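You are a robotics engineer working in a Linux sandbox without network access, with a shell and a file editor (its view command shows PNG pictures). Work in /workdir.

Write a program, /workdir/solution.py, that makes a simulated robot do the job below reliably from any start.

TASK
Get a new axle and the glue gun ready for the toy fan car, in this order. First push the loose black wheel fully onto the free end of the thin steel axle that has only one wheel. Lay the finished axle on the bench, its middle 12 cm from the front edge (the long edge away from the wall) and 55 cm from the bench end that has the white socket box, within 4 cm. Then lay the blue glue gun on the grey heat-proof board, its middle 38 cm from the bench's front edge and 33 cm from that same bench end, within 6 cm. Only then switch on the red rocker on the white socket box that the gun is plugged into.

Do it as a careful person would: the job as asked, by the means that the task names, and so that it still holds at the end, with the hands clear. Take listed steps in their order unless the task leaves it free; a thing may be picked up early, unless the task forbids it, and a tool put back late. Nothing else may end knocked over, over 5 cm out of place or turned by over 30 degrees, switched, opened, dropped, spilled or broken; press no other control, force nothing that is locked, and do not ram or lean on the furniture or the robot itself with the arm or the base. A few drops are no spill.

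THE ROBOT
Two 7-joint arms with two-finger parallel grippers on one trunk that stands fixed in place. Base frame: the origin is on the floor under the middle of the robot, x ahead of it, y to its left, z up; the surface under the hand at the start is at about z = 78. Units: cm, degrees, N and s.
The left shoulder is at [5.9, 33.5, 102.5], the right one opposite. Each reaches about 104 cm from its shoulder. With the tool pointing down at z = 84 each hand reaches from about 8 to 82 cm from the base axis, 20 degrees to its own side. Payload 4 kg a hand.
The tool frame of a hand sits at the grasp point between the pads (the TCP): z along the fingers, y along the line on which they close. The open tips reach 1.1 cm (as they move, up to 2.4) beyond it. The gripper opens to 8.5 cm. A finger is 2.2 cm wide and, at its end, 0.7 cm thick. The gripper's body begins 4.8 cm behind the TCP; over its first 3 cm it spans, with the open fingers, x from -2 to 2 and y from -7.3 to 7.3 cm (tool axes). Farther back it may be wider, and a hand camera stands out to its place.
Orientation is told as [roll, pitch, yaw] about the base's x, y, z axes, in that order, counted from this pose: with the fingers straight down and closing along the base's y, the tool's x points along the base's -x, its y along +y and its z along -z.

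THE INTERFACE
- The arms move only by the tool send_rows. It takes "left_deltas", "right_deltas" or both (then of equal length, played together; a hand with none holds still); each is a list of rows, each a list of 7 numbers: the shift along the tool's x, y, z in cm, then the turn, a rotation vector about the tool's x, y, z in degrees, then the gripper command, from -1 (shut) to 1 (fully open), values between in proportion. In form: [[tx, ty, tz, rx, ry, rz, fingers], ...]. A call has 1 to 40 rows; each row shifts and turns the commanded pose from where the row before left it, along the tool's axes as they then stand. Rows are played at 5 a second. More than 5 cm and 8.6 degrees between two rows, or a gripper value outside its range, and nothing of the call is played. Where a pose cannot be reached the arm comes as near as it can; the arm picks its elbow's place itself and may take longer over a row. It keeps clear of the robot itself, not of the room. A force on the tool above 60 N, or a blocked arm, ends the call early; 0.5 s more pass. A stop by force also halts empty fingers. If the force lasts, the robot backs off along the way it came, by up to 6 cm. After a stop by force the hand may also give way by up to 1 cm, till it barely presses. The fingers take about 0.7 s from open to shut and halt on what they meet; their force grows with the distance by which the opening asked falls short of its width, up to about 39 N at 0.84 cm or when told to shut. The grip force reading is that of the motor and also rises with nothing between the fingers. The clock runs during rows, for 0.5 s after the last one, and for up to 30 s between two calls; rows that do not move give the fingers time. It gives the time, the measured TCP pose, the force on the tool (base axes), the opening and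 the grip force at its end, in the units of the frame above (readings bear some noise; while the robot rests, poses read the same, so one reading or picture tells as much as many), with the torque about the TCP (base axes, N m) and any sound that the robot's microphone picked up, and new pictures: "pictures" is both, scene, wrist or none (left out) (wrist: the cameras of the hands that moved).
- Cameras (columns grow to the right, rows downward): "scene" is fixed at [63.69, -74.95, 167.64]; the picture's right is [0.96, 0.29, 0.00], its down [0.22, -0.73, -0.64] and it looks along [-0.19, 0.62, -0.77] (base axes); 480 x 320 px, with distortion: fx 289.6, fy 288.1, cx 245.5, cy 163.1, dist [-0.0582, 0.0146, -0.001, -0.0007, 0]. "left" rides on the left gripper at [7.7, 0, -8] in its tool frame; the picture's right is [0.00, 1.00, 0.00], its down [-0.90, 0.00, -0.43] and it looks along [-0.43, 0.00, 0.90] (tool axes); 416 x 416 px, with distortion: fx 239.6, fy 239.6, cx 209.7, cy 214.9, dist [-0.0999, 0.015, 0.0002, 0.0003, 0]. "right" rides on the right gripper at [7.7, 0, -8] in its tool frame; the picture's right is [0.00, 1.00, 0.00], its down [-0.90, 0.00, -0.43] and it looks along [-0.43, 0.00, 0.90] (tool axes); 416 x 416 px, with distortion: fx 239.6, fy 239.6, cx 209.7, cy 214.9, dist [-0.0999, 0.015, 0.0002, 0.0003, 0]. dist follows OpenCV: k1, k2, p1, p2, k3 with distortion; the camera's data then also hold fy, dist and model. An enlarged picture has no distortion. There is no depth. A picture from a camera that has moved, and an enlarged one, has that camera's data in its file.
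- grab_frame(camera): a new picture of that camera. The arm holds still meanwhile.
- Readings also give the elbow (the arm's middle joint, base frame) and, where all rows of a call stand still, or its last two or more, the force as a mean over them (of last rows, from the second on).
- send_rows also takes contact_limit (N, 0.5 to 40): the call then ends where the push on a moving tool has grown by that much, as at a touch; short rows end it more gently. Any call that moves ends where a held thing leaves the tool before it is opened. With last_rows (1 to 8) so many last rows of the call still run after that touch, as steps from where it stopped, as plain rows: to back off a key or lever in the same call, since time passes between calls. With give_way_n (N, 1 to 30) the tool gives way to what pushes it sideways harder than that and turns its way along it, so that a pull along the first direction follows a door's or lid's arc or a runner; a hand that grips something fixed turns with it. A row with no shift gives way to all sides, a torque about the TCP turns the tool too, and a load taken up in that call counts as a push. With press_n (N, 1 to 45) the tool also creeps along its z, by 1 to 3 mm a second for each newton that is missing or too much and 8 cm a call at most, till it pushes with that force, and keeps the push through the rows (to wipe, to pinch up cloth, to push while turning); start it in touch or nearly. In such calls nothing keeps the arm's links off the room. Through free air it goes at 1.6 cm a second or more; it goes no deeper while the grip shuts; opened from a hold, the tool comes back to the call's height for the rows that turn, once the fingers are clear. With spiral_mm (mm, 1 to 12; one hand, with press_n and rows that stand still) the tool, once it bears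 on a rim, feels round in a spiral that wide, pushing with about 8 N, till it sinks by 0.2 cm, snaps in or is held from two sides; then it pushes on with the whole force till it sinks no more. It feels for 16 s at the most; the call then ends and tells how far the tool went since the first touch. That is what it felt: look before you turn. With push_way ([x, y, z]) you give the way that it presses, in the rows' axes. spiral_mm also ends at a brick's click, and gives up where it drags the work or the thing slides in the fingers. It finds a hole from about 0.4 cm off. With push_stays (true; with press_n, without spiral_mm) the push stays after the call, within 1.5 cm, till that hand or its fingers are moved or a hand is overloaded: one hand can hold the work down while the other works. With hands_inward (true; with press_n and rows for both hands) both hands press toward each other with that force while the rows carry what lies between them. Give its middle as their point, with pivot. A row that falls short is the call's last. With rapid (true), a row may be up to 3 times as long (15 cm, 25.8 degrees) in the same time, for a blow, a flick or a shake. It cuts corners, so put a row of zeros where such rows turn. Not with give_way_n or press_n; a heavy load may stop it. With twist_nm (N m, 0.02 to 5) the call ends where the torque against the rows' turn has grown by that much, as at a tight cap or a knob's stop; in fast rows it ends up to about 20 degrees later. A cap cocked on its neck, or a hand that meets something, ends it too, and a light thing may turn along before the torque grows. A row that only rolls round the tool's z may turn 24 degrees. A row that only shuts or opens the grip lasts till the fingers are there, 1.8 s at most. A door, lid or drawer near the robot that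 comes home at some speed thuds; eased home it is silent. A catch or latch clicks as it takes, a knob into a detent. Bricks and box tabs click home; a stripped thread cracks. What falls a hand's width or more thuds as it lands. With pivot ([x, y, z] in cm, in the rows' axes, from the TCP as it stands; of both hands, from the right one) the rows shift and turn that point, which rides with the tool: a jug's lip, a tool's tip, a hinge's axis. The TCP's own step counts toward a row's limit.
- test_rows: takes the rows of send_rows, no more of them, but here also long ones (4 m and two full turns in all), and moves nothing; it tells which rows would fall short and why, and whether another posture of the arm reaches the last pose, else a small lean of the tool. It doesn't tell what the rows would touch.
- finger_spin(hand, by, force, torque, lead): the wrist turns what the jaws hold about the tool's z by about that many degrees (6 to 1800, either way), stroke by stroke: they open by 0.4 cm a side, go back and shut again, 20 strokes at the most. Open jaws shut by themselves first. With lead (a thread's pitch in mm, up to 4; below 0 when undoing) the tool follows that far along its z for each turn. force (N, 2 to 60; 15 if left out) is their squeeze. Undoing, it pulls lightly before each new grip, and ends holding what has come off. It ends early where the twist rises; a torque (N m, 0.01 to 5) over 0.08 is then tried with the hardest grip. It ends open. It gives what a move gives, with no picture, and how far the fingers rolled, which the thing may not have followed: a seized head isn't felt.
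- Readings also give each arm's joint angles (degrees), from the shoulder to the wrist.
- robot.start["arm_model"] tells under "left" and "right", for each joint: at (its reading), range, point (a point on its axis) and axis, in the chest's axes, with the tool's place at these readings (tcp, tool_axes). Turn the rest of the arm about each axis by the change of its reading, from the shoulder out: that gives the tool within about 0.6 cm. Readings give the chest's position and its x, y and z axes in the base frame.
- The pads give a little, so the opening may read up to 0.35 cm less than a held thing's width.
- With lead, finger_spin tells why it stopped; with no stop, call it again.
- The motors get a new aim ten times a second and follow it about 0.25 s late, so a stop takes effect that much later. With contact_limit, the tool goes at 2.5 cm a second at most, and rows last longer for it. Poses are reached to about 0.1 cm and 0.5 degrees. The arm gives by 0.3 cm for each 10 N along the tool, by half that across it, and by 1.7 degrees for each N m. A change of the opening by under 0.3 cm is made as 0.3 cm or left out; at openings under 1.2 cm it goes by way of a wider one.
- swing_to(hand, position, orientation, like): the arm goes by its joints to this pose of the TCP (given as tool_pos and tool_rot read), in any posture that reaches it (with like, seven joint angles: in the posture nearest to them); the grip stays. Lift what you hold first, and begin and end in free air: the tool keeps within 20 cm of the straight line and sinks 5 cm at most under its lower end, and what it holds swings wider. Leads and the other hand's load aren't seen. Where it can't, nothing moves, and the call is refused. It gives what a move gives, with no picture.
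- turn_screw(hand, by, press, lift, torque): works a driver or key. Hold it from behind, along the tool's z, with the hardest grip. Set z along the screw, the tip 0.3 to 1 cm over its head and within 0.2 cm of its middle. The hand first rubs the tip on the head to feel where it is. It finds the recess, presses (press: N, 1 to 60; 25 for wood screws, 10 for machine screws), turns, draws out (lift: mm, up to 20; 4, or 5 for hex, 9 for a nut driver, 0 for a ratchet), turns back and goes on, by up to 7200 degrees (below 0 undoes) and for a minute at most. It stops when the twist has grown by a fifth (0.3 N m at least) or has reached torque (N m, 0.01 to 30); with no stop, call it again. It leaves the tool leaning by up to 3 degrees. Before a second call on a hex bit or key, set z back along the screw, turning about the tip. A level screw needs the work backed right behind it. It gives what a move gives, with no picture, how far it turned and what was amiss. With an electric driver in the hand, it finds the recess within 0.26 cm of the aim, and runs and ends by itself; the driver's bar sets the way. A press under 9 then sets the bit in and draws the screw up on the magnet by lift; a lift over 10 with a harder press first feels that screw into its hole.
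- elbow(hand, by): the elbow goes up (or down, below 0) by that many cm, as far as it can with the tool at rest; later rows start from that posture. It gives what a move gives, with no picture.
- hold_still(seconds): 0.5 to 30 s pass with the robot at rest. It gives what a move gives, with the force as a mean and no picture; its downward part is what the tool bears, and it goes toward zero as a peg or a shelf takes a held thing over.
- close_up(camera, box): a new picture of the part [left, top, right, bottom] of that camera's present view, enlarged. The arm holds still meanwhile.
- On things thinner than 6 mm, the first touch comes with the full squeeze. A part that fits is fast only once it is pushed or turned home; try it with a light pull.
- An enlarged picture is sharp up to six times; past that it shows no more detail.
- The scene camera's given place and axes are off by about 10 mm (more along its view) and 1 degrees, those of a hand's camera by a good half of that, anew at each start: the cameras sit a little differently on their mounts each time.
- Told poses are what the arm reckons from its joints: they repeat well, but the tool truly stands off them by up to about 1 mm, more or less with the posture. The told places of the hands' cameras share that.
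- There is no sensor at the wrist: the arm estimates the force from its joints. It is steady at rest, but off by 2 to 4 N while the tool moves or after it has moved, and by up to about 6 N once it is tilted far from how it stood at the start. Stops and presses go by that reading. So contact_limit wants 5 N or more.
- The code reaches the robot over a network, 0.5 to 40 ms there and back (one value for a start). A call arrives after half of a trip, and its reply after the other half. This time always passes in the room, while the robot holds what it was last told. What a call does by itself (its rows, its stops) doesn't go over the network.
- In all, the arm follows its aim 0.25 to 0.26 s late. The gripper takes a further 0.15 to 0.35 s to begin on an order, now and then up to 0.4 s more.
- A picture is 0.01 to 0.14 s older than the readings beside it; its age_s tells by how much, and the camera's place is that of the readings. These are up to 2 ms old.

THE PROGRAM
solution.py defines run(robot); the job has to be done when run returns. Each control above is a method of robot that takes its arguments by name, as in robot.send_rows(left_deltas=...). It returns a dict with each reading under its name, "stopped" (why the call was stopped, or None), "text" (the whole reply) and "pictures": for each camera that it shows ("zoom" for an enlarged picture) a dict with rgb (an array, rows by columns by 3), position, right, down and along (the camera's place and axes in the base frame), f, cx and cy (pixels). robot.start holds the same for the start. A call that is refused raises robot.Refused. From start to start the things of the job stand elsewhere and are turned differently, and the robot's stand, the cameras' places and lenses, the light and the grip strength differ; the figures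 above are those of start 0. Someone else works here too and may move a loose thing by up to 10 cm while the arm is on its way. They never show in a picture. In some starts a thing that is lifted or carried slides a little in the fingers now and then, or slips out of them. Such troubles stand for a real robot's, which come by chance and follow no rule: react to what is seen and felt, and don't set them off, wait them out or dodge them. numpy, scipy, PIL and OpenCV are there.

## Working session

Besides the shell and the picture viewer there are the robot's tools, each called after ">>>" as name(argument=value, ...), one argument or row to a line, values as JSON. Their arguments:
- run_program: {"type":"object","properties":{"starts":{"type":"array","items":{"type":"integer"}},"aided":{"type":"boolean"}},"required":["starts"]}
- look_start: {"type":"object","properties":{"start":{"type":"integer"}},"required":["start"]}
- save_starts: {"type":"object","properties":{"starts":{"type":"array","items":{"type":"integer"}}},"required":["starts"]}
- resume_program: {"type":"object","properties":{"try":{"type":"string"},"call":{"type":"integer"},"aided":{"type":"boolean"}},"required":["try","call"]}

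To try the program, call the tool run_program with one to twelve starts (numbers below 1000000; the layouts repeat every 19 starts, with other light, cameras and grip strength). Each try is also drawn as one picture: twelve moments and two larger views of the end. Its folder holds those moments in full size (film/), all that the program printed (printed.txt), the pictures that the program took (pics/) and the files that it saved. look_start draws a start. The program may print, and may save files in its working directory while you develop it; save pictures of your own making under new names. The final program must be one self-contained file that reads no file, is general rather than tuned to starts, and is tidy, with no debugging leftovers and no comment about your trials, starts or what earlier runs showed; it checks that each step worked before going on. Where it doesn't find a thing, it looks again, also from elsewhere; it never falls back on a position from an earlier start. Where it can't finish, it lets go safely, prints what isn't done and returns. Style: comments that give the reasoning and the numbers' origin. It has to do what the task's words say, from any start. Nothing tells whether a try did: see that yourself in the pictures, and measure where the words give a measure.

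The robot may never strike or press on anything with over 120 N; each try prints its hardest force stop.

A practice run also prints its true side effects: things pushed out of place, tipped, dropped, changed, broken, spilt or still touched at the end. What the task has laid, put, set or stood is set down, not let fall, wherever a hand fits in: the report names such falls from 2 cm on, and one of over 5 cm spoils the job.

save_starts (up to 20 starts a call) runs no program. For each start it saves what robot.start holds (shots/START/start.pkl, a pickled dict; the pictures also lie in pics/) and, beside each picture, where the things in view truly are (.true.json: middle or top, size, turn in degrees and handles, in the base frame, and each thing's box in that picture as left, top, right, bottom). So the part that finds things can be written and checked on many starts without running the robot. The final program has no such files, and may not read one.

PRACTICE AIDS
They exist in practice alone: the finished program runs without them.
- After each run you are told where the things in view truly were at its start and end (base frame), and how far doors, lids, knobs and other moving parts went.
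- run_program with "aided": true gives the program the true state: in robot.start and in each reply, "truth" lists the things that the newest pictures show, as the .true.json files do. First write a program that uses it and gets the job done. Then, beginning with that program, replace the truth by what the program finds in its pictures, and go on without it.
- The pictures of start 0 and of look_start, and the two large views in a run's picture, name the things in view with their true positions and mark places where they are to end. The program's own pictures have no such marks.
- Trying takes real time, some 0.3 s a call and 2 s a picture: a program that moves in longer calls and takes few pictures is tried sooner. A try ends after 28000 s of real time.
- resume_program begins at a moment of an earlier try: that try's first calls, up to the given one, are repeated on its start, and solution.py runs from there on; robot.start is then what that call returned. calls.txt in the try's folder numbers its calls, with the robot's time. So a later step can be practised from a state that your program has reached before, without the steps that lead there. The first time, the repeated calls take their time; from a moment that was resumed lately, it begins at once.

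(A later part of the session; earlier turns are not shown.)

```bash
cd /workdir && sed -n 420,840p solution.py
```

```text
    A tyre scores about 1 and a deep shadow up to 0.7; as that varies with the light, several levels are cut.
    """
    brush = cv2.getStructuringElement(cv2.MORPH_ELLIPSE, (2 * max(int(wheel_pixels / 16), 1) + 1,) * 2)
    blobs = []
    for level in (0.55, 0.67, 0.79):
        mask = (dark + 0.5 * np.maximum(grey, 0) > level).astype(np.uint8)
        mask = cv2.morphologyEx(cv2.morphologyEx(mask, cv2.MORPH_CLOSE, brush), cv2.MORPH_OPEN, brush)
        labels, count = ndimage.label(mask)
        blobs += [np.argwhere(labels == label) for label in range(1, count + 1)]
    return blobs


def dark_spots(view, bench):
    """Places on the bench with something black of about a wheel's size."""
    plan = Plan(bench.point(24, 50) + UP, (28, 50), 0.2)
    colours, seen = plan.draw(view)
    from_front, from_end = bench.measure(plan.points)
    seen &= (from_front > 0.5) & (from_end > 0.5)
    if not seen.any():
        return []
    colours[~seen] = np.median(colours[seen], 0)
    size = 2 * WHEEL_RADIUS / plan.step
    spots = []
    for cells in tyre_blobs(*contrasts(colours, size), size):
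        length = 2 * cv2.minEnclosingCircle(cells.astype(np.float32))[1] * plan.step
        spot = plan.point(cells.mean(0))
        # From above a wheel covers 3.6 cm2 standing and 10.2 cm2 lying; slanted views add to that.
        if 2.0 < len(cells) * plan.step ** 2 < 18 and 2.6 < length < 6.5:
            spots = [other for other in spots if np.linalg.norm(other - spot) > WHEEL_RADIUS] + [spot]
    return spots


def tyre_points(centre, axis):
    """Both edges of the tread and both rounded shoulders."""
    return np.concatenate([circle(centre + side * out * axis, axis, radius) for side in (-1, 1)
                           for out, radius in ((0.36, WHEEL_RADIUS), (WHEEL_WIDTH / 2, 1.6))])


class Wheel:
    """A wheel at rest. With an axle, `axis` points from the wheel along it."""

    def __init__(self, centre, axis, has_axle):
        self.centre, self.axis, self.has_axle = centre, axis, has_axle
        self.lying = axis[2] > 0.9


def fit_outline(view, blob, per_cm, lying):
    """(mean misfit in cm, centre, axis) of a lying or a standing wheel laid over a blob's outline."""
    ways = circle(np.zeros(3), UP, 1, 36)[:, :2].T
    outline = (blob @ ways).max(0) + 0.5

    def pose(values):
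        if lying:
            return np.r_[values, BENCH_Z + WHEEL_WIDTH / 2], UP
        return np.r_[values[:2], BENCH_Z + WHEEL_RADIUS], way(values[2] * 30)

    def misses(values):
        return ((view.pixel(tyre_points(*pose(values))) @ ways).max(0) - outline) / per_cm

    guess = view.at_height(blob.mean(0), BENCH_Z + 1)[:2]
    starts = [guess] if lying else [np.r_[guess, angle] for angle in (0, 2, 4)]
    fit = min((least_squares(misses, start, loss="soft_l1", f_scale=0.05) for start in starts), key=lambda f: f.cost)
    return (np.abs(fit.fun).mean(), *pose(fit.x))


def fit_wheel(view, near):
    """The wheel that fits the black thing nearest to a place within 1 mm, or None."""
    per_cm = view.lens[0, 0] / ((near - view.place) @ view.axes[:, 2])
    size = 2 * WHEEL_RADIUS * per_cm
    dark, grey = contrasts(view.rgb, size)
    blobs = [b[:, ::-1] for b in tyre_blobs(dark, grey, size) if 1.5 < len(b) / per_cm ** 2 < 20]
    away = [np.linalg.norm(b.mean(0) - view.pixel(near)) / per_cm for b in blobs]
    fits = [fit_outline(view, blob, per_cm, lying) for blob, cm in zip(blobs, away) if cm < min(away) + 1.5
            for lying in (True, False)]
    fits = sorted((fit for fit in fits if fit[0] < 0.1), key=lambda fit: fit[0])
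    # Seen at 45 degrees, a standing wheel has the outline of a lying one; an axle settles that.
    for _, centre, axis in fits:
        axle = find_axle(view, dark, grey, centre, axis) if axis[2] == 0 else None
        if axle is not None:
            return Wheel(centre, axle, True)
    return Wheel(*fits[0][1:], False) if fits else None


def find_axle(view, dark, grey, centre, axis):
    """The level way from a standing wheel along which a thin steel line runs, or None."""
    best, best_way = 0.2, None    # wood grain makes fainter ridges than this
    lengths = np.linspace(2.2, 5.6, 30)[:, None]
    for angle in bearing(axis) + np.add.outer([0, 180], np.arange(-15, 15.1, 0.5)).ravel():
        along, across = way(angle), way(angle + 90)
        strips = centre + lengths * along + np.array([-0.3, -0.04, 0.04, 0.3])[:, None, None] * across
        steel = view.sample(grey, strips) - view.sample(dark, strips)
        ridge = np.median(steel[1:3].mean(0) - steel[[0, 3]].max(0))
        if ridge > best:
            best, best_way = ridge, along
    return best_way


def find_hole(view, near, axes):
    """The pixel of the black hole in the hub, on a wheel face near a place (axes: z is the face's normal)."""
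    plan = Plan(near, 1.9, 0.015, axes)
    shade = np.log(plan.draw(view)[0].mean(2) + 6)
    core = cv2.GaussianBlur(shade, (0, 0), 0.045 / plan.step)
    # The hub's top surrounds the hole on all sides; a shadow or an edge has no such ring.
    ring = circle(np.zeros(3), UP, 0.18 / plan.step, 12)[:, :2]
    soft = cv2.GaussianBlur(shade, (0, 0), 0.03 / plan.step)
    around = np.sort([ndimage.shift(soft, step, order=1, mode="nearest") for step in ring], 0)
    score = around[:4].mean(0) - core
    row, column = np.unravel_index(score.argmax(), score.shape)
    if score[row, column] < 0.15:    # at least 15 % darker than the hub
        return None
    cells = np.moveaxis(np.indices(score.shape), 0, -1)
    blackness = np.clip((around[4, row, column] + core[row, column]) / 2 - soft, 0, None)
    blackness *= np.linalg.norm(cells - (row, column), axis=-1) < 0.16 / plan.step
    return view.pixel(plan.point(ndimage.center_of_mass(blackness)))


def find_face(view, near, axes):
    """(hole, axes) of the held wheel's inner face, or None.

    The recess's rim rings the hole in the same plane: its size in the picture gives the distance, and
    its flattening the turn about the line on which the fingers close, the only turn that they allow.
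    """
    pixel = find_hole(view, near, axes)
    if pixel is None:
        return None
    shade = cv2.GaussianBlur(np.log(view.rgb.astype(np.float32).mean(2) + 6), (0, 0), 1)
    distances = np.linalg.norm(near - view.place) + np.arange(-2.5, 2.5, 0.03)
    holes = view.place + distances[:, None] * view.ray(pixel)
    best = 0.03, None    # the rim is a step of 0.15 to 0.2 in this shade; grain and noise average out
    for tilt in np.arange(-20, 20.1, 0.5):
        face = turn(tilt * axes[:, 1]) @ axes
        ring = circle(np.zeros(3), face[:, 2], 1, 90)
        outside, inside = (view.sample(shade, holes[:, None] + (RIM_RADIUS + by) * ring) for by in (0.02, -0.02))
        score = np.clip(outside - inside, -0.25, 0.25).mean(1)    # capped, so that the bright axle counts little
        if score.max() > best[0]:
            best = score.max(), (holes[score.argmax()], face)
    return best[1]


def find_held_wheel(view, near, axes):
    """The pixel of the middle of the wheel between the fingers, seen against the wood, or None."""
    sight = unit(near - view.place)
    plan = Plan(near, (3.6, 0.5), 0.02, np.c_[np.cross(axes[:, 1], sight), axes[:, 1], sight])
    colours = plan.draw(view)[0]
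    # Medians across the strip pass over the axle. Both ends of the strip show wood.
    red, warmth = np.median(colours[..., 0], 1), np.median(colours[..., 0] - colours[..., 2], 1)
    wood = np.r_[:25, -25:0]
    tyre = red / np.median(red[wood]) + warmth / max(np.median(warmth[wood]), 10) < 1.1
    labels, count = ndimage.label(ndimage.binary_closing(tyre, np.ones(15)))
    rows = max((np.flatnonzero(labels == label) for label in range(1, count + 1)), key=len, default=[])
    if not 2.0 < len(rows) * plan.step < 4.4:
        return None
    return view.pixel(plan.point((rows.mean(), (plan.shape[1] - 1) / 2)))


def find_tip(view, near, along):
    """The pixel of the middle of the axle's end, seen bright in front of the black wheel."""
    sight = unit(near - view.place)
    across = unit(np.cross(sight, along))
    plan = Plan(near, (2.2, 1.2), 0.01, np.c_[np.cross(across, sight), across, sight])
    bright = np.sqrt(plan.draw(view)[0].mean(2))

    def patch(down, aside, length, width):    # the mean of a box that far from each cell, in 0.1 mm
        return np.roll(cv2.blur(bright, (width, length)), (-down, -aside), (0, 1))

    # The tip is where a bright bar 2 mm wide comes from above and has black on both sides and below.
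    bar = np.minimum(patch(-20, 0, 30, 14), patch(-55, 0, 40, 14))
    score = bar - np.maximum.reduce([patch(-25, -22, 50, 12), patch(-25, 22, 50, 12), patch(18, 0, 20, 30)])
    score[:80] = score[-40:] = score[:, :30] = score[:, -30:] = 0
    row, column = np.unravel_index(score.argmax(), score.shape)
    if score[row, column] < 1.0:
        return None
    crosswise = bright[row - 35:row - 8, column - 25:column + 26].mean(0)
    lit = np.flatnonzero(crosswise > 0.65 * np.median(crosswise[np.r_[:8, -8:0]]) + 0.35 * crosswise.max())
    column += (lit[0] + lit[-1]) / 2 - 25
    lengthwise = bright[row - 25:row + 30, round(column) - 4:round(column) + 5].mean(1)
    row += np.argmin(ndimage.gaussian_filter1d(lengthwise, 2, order=1)) - 25
    # Seen from behind, the outline ends with the far edge of the 2 mm end face.
    return view.pixel(plan.point((row - 0.1 * (sight @ along) / plan.step, column)))


class Gun:
    """The glue gun on its side: x towards the nozzle, y along the handle, from the middle of its extent."""

    def __init__(self, middle, angle, side):
        self.middle, self.angle, self.side = middle, angle, side
        self.axes = np.c_[way(angle), side * way(angle + 90)]

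    def point(self, own):
        return self.middle + np.asarray(own) @ self.axes.T


def gun_probes(distance):
    """Points of the gun's plane that lie a distance inside, and as far outside, its blue outline."""
    step = 0.1
    body = cv2.fillPoly(np.zeros((200, 200), np.uint8), [(GUN_OUTLINE / step + 100).round().astype(np.int32)], 1)
    inward = ndimage.distance_transform_edt(body) - ndimage.distance_transform_edt(1 - body)
    return [(np.argwhere(np.abs(inward * step - d) < step / 2)[::2, ::-1] - 100) * step for d in (distance, -distance)]


def find_gun(view, near, reach):
    """The gun within `reach` cm of a place, or None: blue inside its outline, not outside, and an orange trigger."""
    colours, free = view.rgb.astype(np.float32), view.free_part()
    # Wood is about 0.15 in this measure, the trigger 0.35, the board 0 and the gun -0.15 (in glare) to -0.35.
    warmth = (colours[..., 0] - colours[..., 2]) / (colours.sum(2) + 10)
    blue = np.clip((-warmth - 0.04) / 0.08, 0, 1) * free
    plan = Plan((*near[:2], GUN_Z), reach + 10, 0.4)
    drawn = view.sample(blue, plan.points)
    inside, outside = gun_probes(0.6)
    best = 0, None
    for side in (1, -1):
        for angle in range(0, 360, 6):
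            pattern = np.zeros((53, 53), np.float32)
            for probes, weight in ((inside, 1), (outside, -1)):
                cells = (Gun(np.zeros(3), angle, side).point(probes)[:, :2] / plan.step).round().astype(int) + 26
                np.add.at(pattern, tuple(cells.T), weight / len(probes))
            score = cv2.matchTemplate(drawn, pattern, cv2.TM_CCORR)
            if score.max() > best[0]:
                middle = plan.point(np.add(np.unravel_index(score.argmax(), score.shape), 26))
                best = score.max(), Gun(middle, angle, side)
    if best[0] < 0.4:
        return None
    rough = best[1]
    soft = cv2.GaussianBlur(blue, (0, 0), 0.2 * view.lens[0, 0] / np.linalg.norm(rough.middle - view.place))

    def posed(values):
        return Gun(rough.middle + (*values[:2], 0), rough.angle + 10 * values[2], rough.side)

    def mean(image, gun, probes):
        return view.sample(image, gun.point(probes)[None]).mean()

    inner, outer = gun_probes(0.3)
    start = np.r_[np.zeros((1, 3)), 0.3 * np.eye(3)]
    gun = posed(minimize(lambda v: mean(soft, posed(v), outer) - mean(soft, posed(v), inner), start[0],
                         method="Nelder-Mead", options={"initial_simplex": start, "xatol": 0.01}).x)
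    seen = mean(free, gun, inside)
    match = (mean(blue, gun, inside) - mean(blue, gun, outside)) / max(seen, 0.01)
    trigger = view.sample(warmth, gun.point(GUN_TRIGGER + circle(np.zeros(3), UP, 0.5, 8)[:, :2])[None]).max()
    # The label and the seams are not blue, so even a true match stays below 1.
    return gun if seen > 0.7 and match > 0.65 and trigger > 0.2 else None


def find_rocker(view, near, reach, step):
    """(middle, level way to the raised half) of a red 3 x 2 cm oblong on white, or None."""
    plan = Plan((*near[:2], ROCKER_Z), reach, step)
    colours, seen = plan.draw(view)
    redness = (colours[..., 0] - colours[..., 1]) / (colours.sum(2) + 10)    # wood 0.1, the rocker 0.3 to 0.5
    labels, count = ndimage.label(ndimage.binary_opening((redness > 0.15) & seen, np.ones((3, 3))))
    for label in range(1, count + 1):
        blob = labels == label
        cells = np.argwhere(blob)
        centre, sides, angle = cv2.minAreaRect(cells.astype(np.float32))
        if not (1.5 < min(sides) * step < 3.2 and 2.4 < max(sides) * step < 4.4):
            continue
        away = ndimage.distance_transform_edt(~blob) * step
        ring = (away > 0.6) & (away < 1.2)
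        if np.percentile(redness[ring], 80) > 0.07 or np.median(colours[ring, 1]) < 1.6 * np.median(colours[blob, 1]):
            continue
        lengthwise = way(angle if sides[0] > sides[1] else angle + 90)
        # Seen at a slant from the side, the raised half shows more of its flank and so looks wider.
        offsets = (cells - centre) @ lengthwise[:2] / max(sides)
        ends = [np.sum((offsets * sign > 0.15) & (offsets * sign < 0.42)) for sign in (1, -1)]
        return plan.point(centre), lengthwise * np.sign(ends[0] - ends[1] + 0.5)
    return None


# ---------------------------------------------------------------- pushing the wheel on

class Lost(Exception):
    """A held thing has left the fingers."""


class Unclear(Exception):
    """A picture or a touch that does not fit what the hands are thought to hold."""


def holds_wheel(arm):
    """The wheel is 3.6 cm across, and the pads may read up to 0.35 cm less."""
    return 3.2 < arm.gap < 3.9


class Joint:
    """The axle in the holder's fingers and the loose wheel in the pusher's, face to face.

    All is measured in the holder's camera, so its mounting error drops out, and is then kept in each
    hand's own axes, so that the arms' readings tell at any time where the tip stands to the hole.
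    """

    def __init__(self, holder, pusher):
        self.holder, self.pusher = holder, pusher
        # First guesses, from how the parts were gripped.
        self.centre = np.array([0, 0, 1.3])
        self.tip = self.centre - (AXLE_LENGTH, 0, 0)
        self.hole, self.face = np.array([0, 0, FINGERTIP + 0.2]), np.eye(3)
        self.rest, self.snapped = np.zeros(3), False

    @property
    def along(self):
        """The axle's way in the base frame."""
        return self.holder.axes @ unit(self.tip - self.centre)

    @property
    def normal(self):
        return self.pusher.axes @ self.face[:, 2]

    def check_hands(self):
        if not (holds_wheel(self.holder) and holds_wheel(self.pusher)):
            raise Lost

    def offset(self):
        """The tip from the hole: x and y across the face, z the gap (below 0 inside)."""
        return (self.pusher.to_own(self.holder.to_base(self.tip)) - self.hole) @ self.face

    def forces(self):
        return (self.holder.read("force") - self.pusher.read("force")) / 2

    def push(self):
        """The force between the parts. Each arm's estimate has its own offset; the mean of both is steadier."""
        return (self.forces() - self.rest) @ self.normal

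    def play(self, shifts):
        self.pusher.play([np.r_[self.face @ shift, 0, 0, 0] for shift in shifts])
        self.snapped |= "snap" in self.pusher.readings["text"]
        self.check_hands()

    def step(self, by, pace=0.1):
        count = int(np.ceil(max(np.linalg.norm(by) / pace, 1)))
        self.play([np.divide(by, count)] * count + [np.zeros(3)] * 2)

    def bring(self, wanted, within):
        """The joints stick by up to 1 mm, so what the readings show to be missing is added again."""
        for _ in range(5):
            missing = self.offset() - wanted
            if np.linalg.norm(missing[:2]) < within and abs(missing[2]) < 0.1:
                return
            self.step(missing, pace=0.5)

    def face_each_other(self, gap):
        """Turns the axle into JOIN_WAY and sets the wheel square before its tip."""
        axes = tool_axes(270)
        axes = turn(swing_between(axes @ unit(self.tip - self.centre), JOIN_WAY)) @ axes
        self.check_hands()
        self.holder.move(JOIN_PLACE - axes @ self.centre, *heading_and_lean(axes, 270), pace=3)
        self.check_hands()
        self.square_up(gap)

    def square_up(self, gap):
        axes = tool_axes(-90, swing_between(-UP, -JOIN_WAY))
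        axes = turn(swing_between(axes @ self.face[:, 2], -self.along)) @ axes
        place = self.holder.to_base(self.tip) + gap * self.along - axes @ self.hole
        self.pusher.move(place, *heading_and_lean(axes, -90), pace=3)
        self.check_hands()

    def sight_face(self):
        """Updates how the loose wheel lies in the fingers; gives the close view."""
        near = self.pusher.to_base(self.hole)
        view = self.holder.close_up(near, 2.6)
        found = find_face(view, near, self.pusher.axes)
        if found is None:
            raise Unclear
        self.hole, self.face = self.pusher.to_own(found[0]), self.pusher.axes.T @ found[1]
        return view

    def touch(self, across, deepest):
        """Creeps on, keeping the offset across the face, till the parts bear on each other with about 3 N."""
        self.rest = self.forces()
        while self.offset()[2] > deepest:
            if self.push() > 2.5:
                return True
            self.step(np.r_[0.3 * (self.offset() - across)[:2] * (self.push() < 1.5), 0.12])
        return False

    def measure(self):
        """Finds the tip, the hole and the axle's way, and leaves the tip a little before the face."""
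        holder = self.holder
        view = holder.close_up(holder.to_base(self.centre), 4.2)
        pixel = find_held_wheel(view, holder.to_base(self.centre), holder.axes)
        if pixel is None:
            raise Unclear
        eye, centre_ray = holder.to_own(view.place), view.ray(pixel) @ holder.axes
        slid = cut(eye, centre_ray, self.centre, (1, 0, 0)) - self.centre
        self.centre, self.tip = self.centre + slid, self.tip + slid

        # With the wheel 2.5 cm behind the tip as the camera sees it, the bright steel shows against black.
        self.square_up(3)
        behind = 2.5 * unit(self.tip - eye) @ holder.axes.T @ self.pusher.axes @ self.face
        self.bring(BESIDE_HOLE - behind, 0.2)
        view = self.sight_face()
        pixel = find_tip(view, holder.to_base(self.tip), self.along)
        if pixel is None:
            raise Unclear
        tip_ray = view.ray(pixel) @ view.axes
        self.tip = cut(eye, view.ray(pixel) @ holder.axes, self.tip, (1, 0, 0))

        # The thin tip's distance does not show, but once it touches the face it lies in that plane.
        self.bring(BESIDE_HOLE + UP, 0.1)
        if not self.touch(BESIDE_HOLE, -1.5):
            raise Unclear
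        view = self.sight_face()
        self.tip = holder.to_own(cut(view.place, view.axes @ tip_ray, self.pusher.to_base(self.hole), self.normal))
        # The held wheel's middle lies on its ray, an axle's length from the tip.
        along = (self.tip - eye) @ centre_ray
        beside = np.linalg.norm(self.tip - eye - along * centre_ray)
        self.centre = eye + centre_ray * (along - np.sqrt(max(AXLE_LENGTH ** 2 - beside ** 2, 0)))
        self.step((0, 0, -0.8), pace=0.3)

    def skew(self):
        return np.linalg.norm(swing_between(self.normal, -self.along))

    def thread(self):
        """Gets the tip into the hole's mouth.

        The play is under 0.2 mm, less than the arms can aim, so the hub is rubbed over the tip in a fine
        spiral with about 2 N; more would drag the parts round in the fingers.
        """
        self.bring((0, 0, 0.25), 0.04)
        if not self.touch(np.zeros(3), -0.25):
            return True
        start, at = self.offset(), np.zeros(3)
        # Friction holds the tip for the first 0.7 mm, so the spiral begins that wide. It grows by the play
```

```bash
cd /workdir && sed -n 840,1250p solution.py
```

```text
        # Friction holds the tip for the first 0.7 mm, so the spiral begins that wide. It grows by the play
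        # with each turn till it is 1 mm wider, well over the aim's error, and then winds back in.
        turns = np.arange(0, 14, 1 / 12)
        spiral = np.array([(0.07 + 0.016 * min(t, 14 - t)) * way(360 * t) for t in turns])
        for half_turn in np.split(spiral, 28):
            if self.offset()[2] < -0.1:
                break
            shifts = np.diff(np.vstack([at, half_turn]), axis=0)
            # Half of what the push is off by is made good in each half turn.
            self.play(shifts + 0.04 * np.clip(2 - self.push(), -2, 2) * UP / len(shifts))
            at = half_turn[-1]
        # Takes the spiral's sideways pull off again and follows the tip in.
        self.step(np.r_[(start - self.offset() - at)[:2], 0.4])
        return self.offset()[2] < -0.2

    def ease(self, force):
        """Goes on or back till the push is `force`; the two arms together give about 0.9 mm per newton.

        False if the parts give way instead: by more than a slide in the fingers, or by coming apart.
        """
        start = self.offset()[2]
        for _ in range(20):
            missing = force - self.push()
            if abs(missing) < 1.2:
                return True
            if not -1.8 < self.offset()[2] - start < 0.25:
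                break
            self.step((0, 0, np.clip(0.08 * missing, -0.6, 0.4)))
        return False

    def press_home(self):
        """Pushes till the fit snaps, then tries it with a light pull, which only a wheel that is home withstands."""
        # The firmest fits need 24 N, but from about 25 N on the parts may slide in the fingers.
        self.ease(20)
        if not self.snapped:
            self.ease(26)
        fast = self.ease(-5)
        self.ease(0)
        self.snapped = fast
        return fast

    def join(self):
        """True once the wheel is home. Rubbing turns the axle in the fingers, so each try measures anew."""
        self.face_each_other(7)
        for _ in range(6):
            try:
                self.measure()
                # A skew is put right by the next round's squaring up.
                if self.skew() < 4 and self.thread() and self.press_home():
                    return True
            except Unclear:
                pass    # backs off and looks again
            self.step((0, 0, -3), pace=0.3)
        return False


# ---------------------------------------------------------------- the job

def survey(arm):
    """Calibrates the arm's camera over the bench and gives its highest view."""
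    for farther in (0, 5):
        pictures = []
        for x, y, z, heading in ((30, 22, 110, 0), (38, 10, 96, 0), (42, 14, 98, 180), (38, 8, 95, 90)):
            arm.move((x + farther, arm.sign * y, z), arm.sign * heading)
            pictures.append(arm.look().picture)
        mount = find_mount(pictures, (40 + farther, arm.sign * 12))
        if mount is not None:
            arm.mount = mount
            break
    return View(pictures[0], arm.mount)


def seek_bench(arm, view):
    for place in ((25, 28, 116), (36, 14, 116), None):
        bench = find_bench(view)
        # The right end is the one with the socket box.
        rocker = bench and find_rocker(view, bench.point(42, 20), 28, 0.15)
        if rocker:
            return bench, rocker[0]
        if place:
            arm.move(place, 0)
            view = arm.look()
    raise Trouble("the bench's edges or the socket box were not found")


def seek_wheel(arm, bench, with_axle, near):
    """Looks the front half of the bench over for the loose wheel or the one on the axle."""
    for aside in (0, -22, 22, -44, 8):
        # A view spans 60 cm, so the hand need not go far over to the other side.
        y = arm.sign * np.clip(arm.sign * (near[1] + aside), -12, 45)
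        arm.travel((bench.point(13, 0)[0], y, 106), 20 * arm.sign)
        view = arm.look()
        spots = [spot for spot in dark_spots(view, bench) if bench.measure(spot)[0] < 34]
        for spot in sorted(spots, key=lambda spot: np.linalg.norm(spot - near))[:4]:
            wheel = fit_wheel(arm.close_up(spot, 8), spot)
            if wheel and wheel.has_axle == with_axle:
                return wheel
    raise Trouble("the axle was not found" if with_axle else "the loose wheel was not found")


def grip_heading(arm, wheel, misses):
    """A standing wheel is taken across its tread with the axle in the camera's view.

    A lying one can be taken from any side, so after a miss another side is tried.
    """
    if wheel.lying:
        return arm.sign * (90, 30, 150)[misses % 3]
    return 165 * arm.sign + wrap(bearing(wheel.axis) - 165 * arm.sign)


def pick_wheel(arm, bench, with_axle, near):
    """Takes a wheel by its tread and lifts it clear of the bench."""
    wheel, misses = None, 0
    for attempt in range(10):
        arm.set_gap(WIDEST_GAP)
        wheel = wheel or seek_wheel(arm, bench, with_axle, near)
        near, heading = wheel.centre, grip_heading(arm, wheel, misses)
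        arm.travel((*near[:2], BENCH_Z + 7), heading)
        # It may have been moved meanwhile, so it is looked at again from just above. If it keeps
        # showing from higher up but not from here, the hand's shadow hides it, and that sighting serves.
        again = fit_wheel(arm.close_up(near + 2 * wheel.has_axle * wheel.axis, 6), near)
        if again and again.has_axle == with_axle:
            wheel = again
        elif attempt < 2:
            wheel = None
            continue
        off_heading = wrap(grip_heading(arm, wheel, misses) - heading)
        if np.linalg.norm(wheel.centre - near) > 1 or abs(off_heading) > 8:
            continue
        heading += off_heading
        # The tips end 2 mm over the bench for a lying wheel, and 1 cm below the middle of a standing one.
        place = np.r_[wheel.centre[:2], BENCH_Z + FINGERTIP + 0.2 if wheel.lying else wheel.centre[2] + 1.3]
        arm.grip = 0.25    # 5.3 cm: room on both sides, and little way left to shut
        arm.move(place + 3.5 * UP, heading)
        if not arm.move(place, heading, pace=0.5, contact_limit=8):
            arm.set_gap(0)
            if holds_wheel(arm):
                arm.move(place + 3 * UP, heading, pace=1)
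                if holds_wheel(arm):
                    return wheel
        let_go(arm)
        wheel, misses = None, misses + 1
    raise Trouble("a wheel could not be picked up")


def let_go(arm):
    """Opens just enough to come free, and draws back along the fingers.

    Empty fingers stay shut: opening them over what has slipped out could set it rolling.
    """
    if arm.gap > 0.5:
        arm.set_gap(max(arm.gap, 3) + 1.8)
    arm.move(arm.place - 6 * arm.axes[:, 2], lean=arm.lean, pace=1.5)


def set_down(arm):
    """Lowers what the hand holds until it rests, and lets go."""
    arm.move((*arm.place[:2], BENCH_Z + 1.5), lean=arm.lean, pace=0.3, contact_limit=6)
    let_go(arm)


def stand_aside(arm, bench):
    """Clears the middle of the bench for the other hand; a load stays low, so that it cannot fall far."""
    if holds_wheel(arm):
        arm.move(bench.point(13, 45 - 28 * arm.sign) + 5.5 * UP, 90 + 180 * arm.sign, pace=3)
    else:
        arm.move(arm.place + 8 * UP, lean=arm.lean)
        arm.park()


def assemble(left, right, bench):
    """Pushes the wheel on; gives the joint, which knows how the finished axle lies in the left hand."""
    for _ in range(6):
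        if not holds_wheel(right):
            pick_wheel(right, bench, False, bench.point(10, 45))
            stand_aside(right, bench)
        if not holds_wheel(left):
            pick_wheel(left, bench, True, bench.point(10, 35))
        left.move(JOIN_PLACE + 2.5 * UP, 270, pace=3)
        joint = Joint(left, right)
        try:
            home, lost = joint.join(), False
        except Lost:
            home, lost = joint.snapped, True
        if home:
            if holds_wheel(left):
                let_go(right)
            else:
                stand_aside(left, bench)
                set_down(right)
            right.park()
            return joint
        right.move(right.place - 3 * right.axes[:, 2], lean=right.lean, pace=0.5)
        for arm in (right, left):
            stand_aside(arm, bench)
            # With both parts still held, the grips may be at fault, so they are taken anew.
            if not lost:
                set_down(arm)
                arm.park()
    raise Trouble("the wheel could not be pushed on")


def see_axle(arm, near):
    """The middle of the axle with both its wheels near a place, or None. Looks along it, then across it."""
    arm.set_gap(WIDEST_GAP)
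    for heading in (270, 190):
        arm.travel(near + 10 * UP - 3 * way(heading), heading)
        view = arm.close_up(near + WHEEL_RADIUS * UP, 7)
        first = fit_wheel(view, near + WHEEL_RADIUS * UP)
        second = first and first.has_axle and fit_wheel(view, first.centre + AXLE_LENGTH * first.axis)
        if second and abs(np.linalg.norm(second.centre - first.centre) - AXLE_LENGTH) < 0.5:
            return (first.centre + second.centre) / 2
    return None


def lay_axle(arm, bench, centre, along):
    """Sets the axle down level; `centre` is the held wheel's middle and `along` the axle's way, in the hand."""
    axes = tool_axes(270)
    axes = turn(swing_between(axes @ along, way(270))) @ axes
    heading, lean = heading_and_lean(axes, 270)
    place = bench.point(*AXLE_GOAL) + WHEEL_RADIUS * UP - axes @ (centre + AXLE_LENGTH / 2 * along)
    if holds_wheel(arm):
        arm.travel(place + 1.8 * UP, heading, lean, pace=2)
    if holds_wheel(arm):
        # A slide in the fingers changes the height, so the touch ends the way down.
        arm.move(place - 1.0 * UP, heading, lean, pace=0.15, contact_limit=5)
    let_go(arm)


def check_axle(arm, bench):
    """Sees that the axle lies at its place, and lays it again if it has fallen or rolled."""
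    goal = bench.point(*AXLE_GOAL)
    for _ in range(5):
        middle = see_axle(arm, goal)
        # 2.5 of the 4 cm allowed, which leaves room for the error of the bench's edges.
        if middle is not None and np.linalg.norm((middle - goal)[:2]) < 2.5:
            arm.park()
            return
        pick_wheel(arm, bench, True, goal)
        lay_axle(arm, bench, np.array([0, 0, 1.3]), np.array([-1.0, 0, 0]))
    raise Trouble("the axle does not lie at its place")


def seek_gun(arm, bench, first_view=0):
    arm.set_gap(WIDEST_GAP)
    for from_front, from_end in np.roll(GUN_VIEWS, -first_view, axis=0):
        arm.move(bench.point(from_front, from_end) + 28 * UP, -10, (0, -15, 0))
        gun = find_gun(arm.look(), bench.point(from_front + 5, from_end), 28)
        if gun:
            return gun
    raise Trouble("the glue gun was not found")


def gun_grip(arm, gun):
    """(place, heading, lean) for the handle below the trigger, leaning out no more than the reach needs."""
    handle = np.r_[gun.point(GUN_GRASP)[:2], BENCH_Z + 1.3]
    # Of the two headings that close across the handle, the one nearer -130, the middle of the wrist's easy range.
    heading = -130 + (gun.angle + 90 + 130 + 90) % 180 - 90
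    outward = unit((handle - SHOULDER * (1, arm.sign, 1)) * (1, 1, 0))
    for degrees in range(40):
        lean = degrees * np.cross(outward, UP)
        axes = tool_axes(heading, lean)
        # The lowest corner of the half-open fingertips stays 2 mm over the bench.
        place = handle - 1.1 * axes[:, 2]
        place[2] = BENCH_Z + 0.2 + 2.9 * abs(axes[2, 1]) + 1.1 * abs(axes[2, 0]) - 2.2 * axes[2, 2]
        if arm.reaches(place, axes):
            return place, heading, lean
    raise Trouble("the glue gun lies out of reach")


def holds_gun(arm):
    """The handle is about 2.7 cm wide."""
    return 2.0 < arm.gap < 3.4


def stayed(gun, before):
    return gun and np.linalg.norm(gun.middle - before.middle) < 1.5 and abs(wrap(gun.angle - before.angle)) < 8


def pick_gun(arm, bench, gun):
    """Takes the gun by its handle; gives it as it lay."""
    for attempt in range(8):
        gun = gun or seek_gun(arm, bench)
        place, heading, lean = gun_grip(arm, gun)
        fingers = tool_axes(heading, lean)[:, 2]
        arm.move(place - 11 * fingers, heading, lean)
        before, gun = gun, find_gun(arm.look(), gun.middle, 12)
        if not stayed(gun, before):
            continue
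        place, near_heading, lean = gun_grip(arm, gun)
        heading += (near_heading - heading + 90) % 180 - 90
        # A last look, in case it was moved meanwhile. From so near, the fingers may hide too much of it.
        arm.move(place - 6 * fingers, heading, lean)
        still = find_gun(arm.look(), gun.middle, 12)
        if not stayed(still, gun) and attempt < 3:
            arm.move(place - 11 * fingers, heading, lean)
            gun = still or gun
            continue
        arm.set_gap(4.6)
        if not arm.move(place, heading, lean, pace=0.5, contact_limit=10):
            arm.set_gap(0)
            if holds_gun(arm):
                return gun
        let_go(arm)
        gun = None
    raise Trouble("the glue gun could not be picked up")


def gun_rest(arm, bench, gun, rocker):
    """(place, heading, lean) of the hand that lays the gun flat at its goal, with the least turn."""
    handle = np.r_[gun.point(GUN_GRASP)[:2], BENCH_Z + 1.3]
    in_hand = arm.to_own(handle)
    # The flat pads have turned the handle's sides parallel to them: level pads make a level gun.
    closing = arm.axes[:, 1]
    levelled = turn(swing_between(closing, unit(closing * (1, 1, 0)))) @ arm.axes
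    goal = bench.point(*GUN_GOAL)
    nearer = unit((SHOULDER * (1, arm.sign, 1) - goal) * (1, 1, 0))
    choices = [(by, shift) for by in range(-180, 181, 10) for shift in (0, 1, 2)]
    for by, shift in sorted(choices, key=lambda choice: abs(choice[0]) + 25 * choice[1]):
        laid = Gun(goal + shift * nearer + 1.3 * UP, gun.angle + by, gun.side)
        axes = turn(by * UP) @ levelled
        place = laid.point(GUN_GRASP) - axes @ in_hand
        heading, lean = heading_and_lean(axes, arm.heading + by)
        # The socket box reaches 4.5 cm to either side of its rocker.
        clear = bench.measure(laid.point(GUN_EXTREMES))[1].min() > bench.measure(rocker)[1] + 6
        if clear and -290 < heading < 0 and arm.reaches(place + 4 * UP, axes):
            return place, heading, lean
    raise Trouble("the gun's goal is out of reach")


def move_gun(arm, bench, rocker):
    goal, gun = bench.point(*GUN_GOAL), None
    for _ in range(5):
        gun = pick_gun(arm, bench, gun)
        place, heading, lean = gun_rest(arm, bench, gun, rocker)
        # Low, but over the tray of glue sticks. It is turned only near the board, away from taller things.
        lifted = arm.place + 4.5 * UP - 1.5 * unit(arm.place * (1, 1, 0))
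        legs = ((lifted, arm.heading, arm.lean, 1), ((lifted + place + 4 * UP) / 2, arm.heading, arm.lean / 2, 2),
                (place + 4 * UP, heading, lean, 2))
        for leg in legs:
            if holds_gun(arm):
                arm.move(*leg)
        if holds_gun(arm):
            arm.move(place - 1.5 * UP, heading, lean, pace=0.3, contact_limit=6)
        let_go(arm)
        gun = seek_gun(arm, bench, first_view=1)
        if np.linalg.norm((gun.middle - goal)[:2]) < 4:    # of the 6 cm allowed
            arm.park()
            return
    raise Trouble("the glue gun could not be laid on the board")


def see_rocker(arm, bench, near):
    """(middle, way to the raised half), from the bench's front, where the rocker shows its flank."""
    arm.set_gap(WIDEST_GAP)
    for back in (2, 5, -1):
        arm.move(near - back * bench.inward + 12 * UP, bearing(bench.inward))
        view = arm.look()
        rough = find_rocker(view, near, 12, 0.1)
        rocker = rough and find_rocker(arm.close_up(rough[0], 4), rough[0], 3.4, 0.03)
        if rocker:
            return rocker
    raise Trouble("the red rocker was not found")


def switch_on(arm, bench, near):
    """Presses the raised half down with the shut fingertips; then the other half must stand up."""
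    middle, on_side = see_rocker(arm, bench, near)
    for force in (10, 16, 24):    # gently first; harder only if it has not gone over
        arm.set_gap(0)
        over = middle + 1.0 * on_side + FINGERTIP * UP
        arm.move(over + 2.5 * UP, bearing(on_side) % 180)
        arm.move(over - 1.2 * UP, pace=0.15, contact_limit=force)
        arm.move(over + 4 * UP, pace=1.5)
        middle, raised = see_rocker(arm, bench, middle)
        if raised @ on_side < 0:
            arm.park()
            return
    raise Trouble("the rocker did not switch")


def run(robot):
    readings = dict(robot.start)
    left, right = Arm(robot, "left", readings), Arm(robot, "right", readings)
    left.other, right.other = right, left
    to_do = ["push the wheel on", "lay the axle at its place", "lay the glue gun on the board", "switch the socket on"]
    try:
        right.get_ready()
        left.get_ready()
        bench, rocker = seek_bench(left, survey(left))
        left.park()
        survey(right)
        joint = assemble(left, right, bench)
        to_do.pop(0)
        lay_axle(left, bench, joint.centre, unit(joint.tip - joint.centre))
        check_axle(left, bench)
        to_do.pop(0)
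        move_gun(right, bench, rocker)
        to_do.pop(0)
        # The gun's cord has swept over the bench since the axle was last seen.
        check_axle(left, bench)
        switch_on(left, bench, rocker)
    except (Trouble, robot.Refused) as trouble:
        print(f"Stopped, because {trouble}. Not done: {'; '.join(to_do)}.")
        for arm in (right, left):
            if arm.grip == -1 and arm.gap > 1:
                set_down(arm)
            arm.move(arm.place + 8 * UP, lean=arm.lean)
            arm.park()
```

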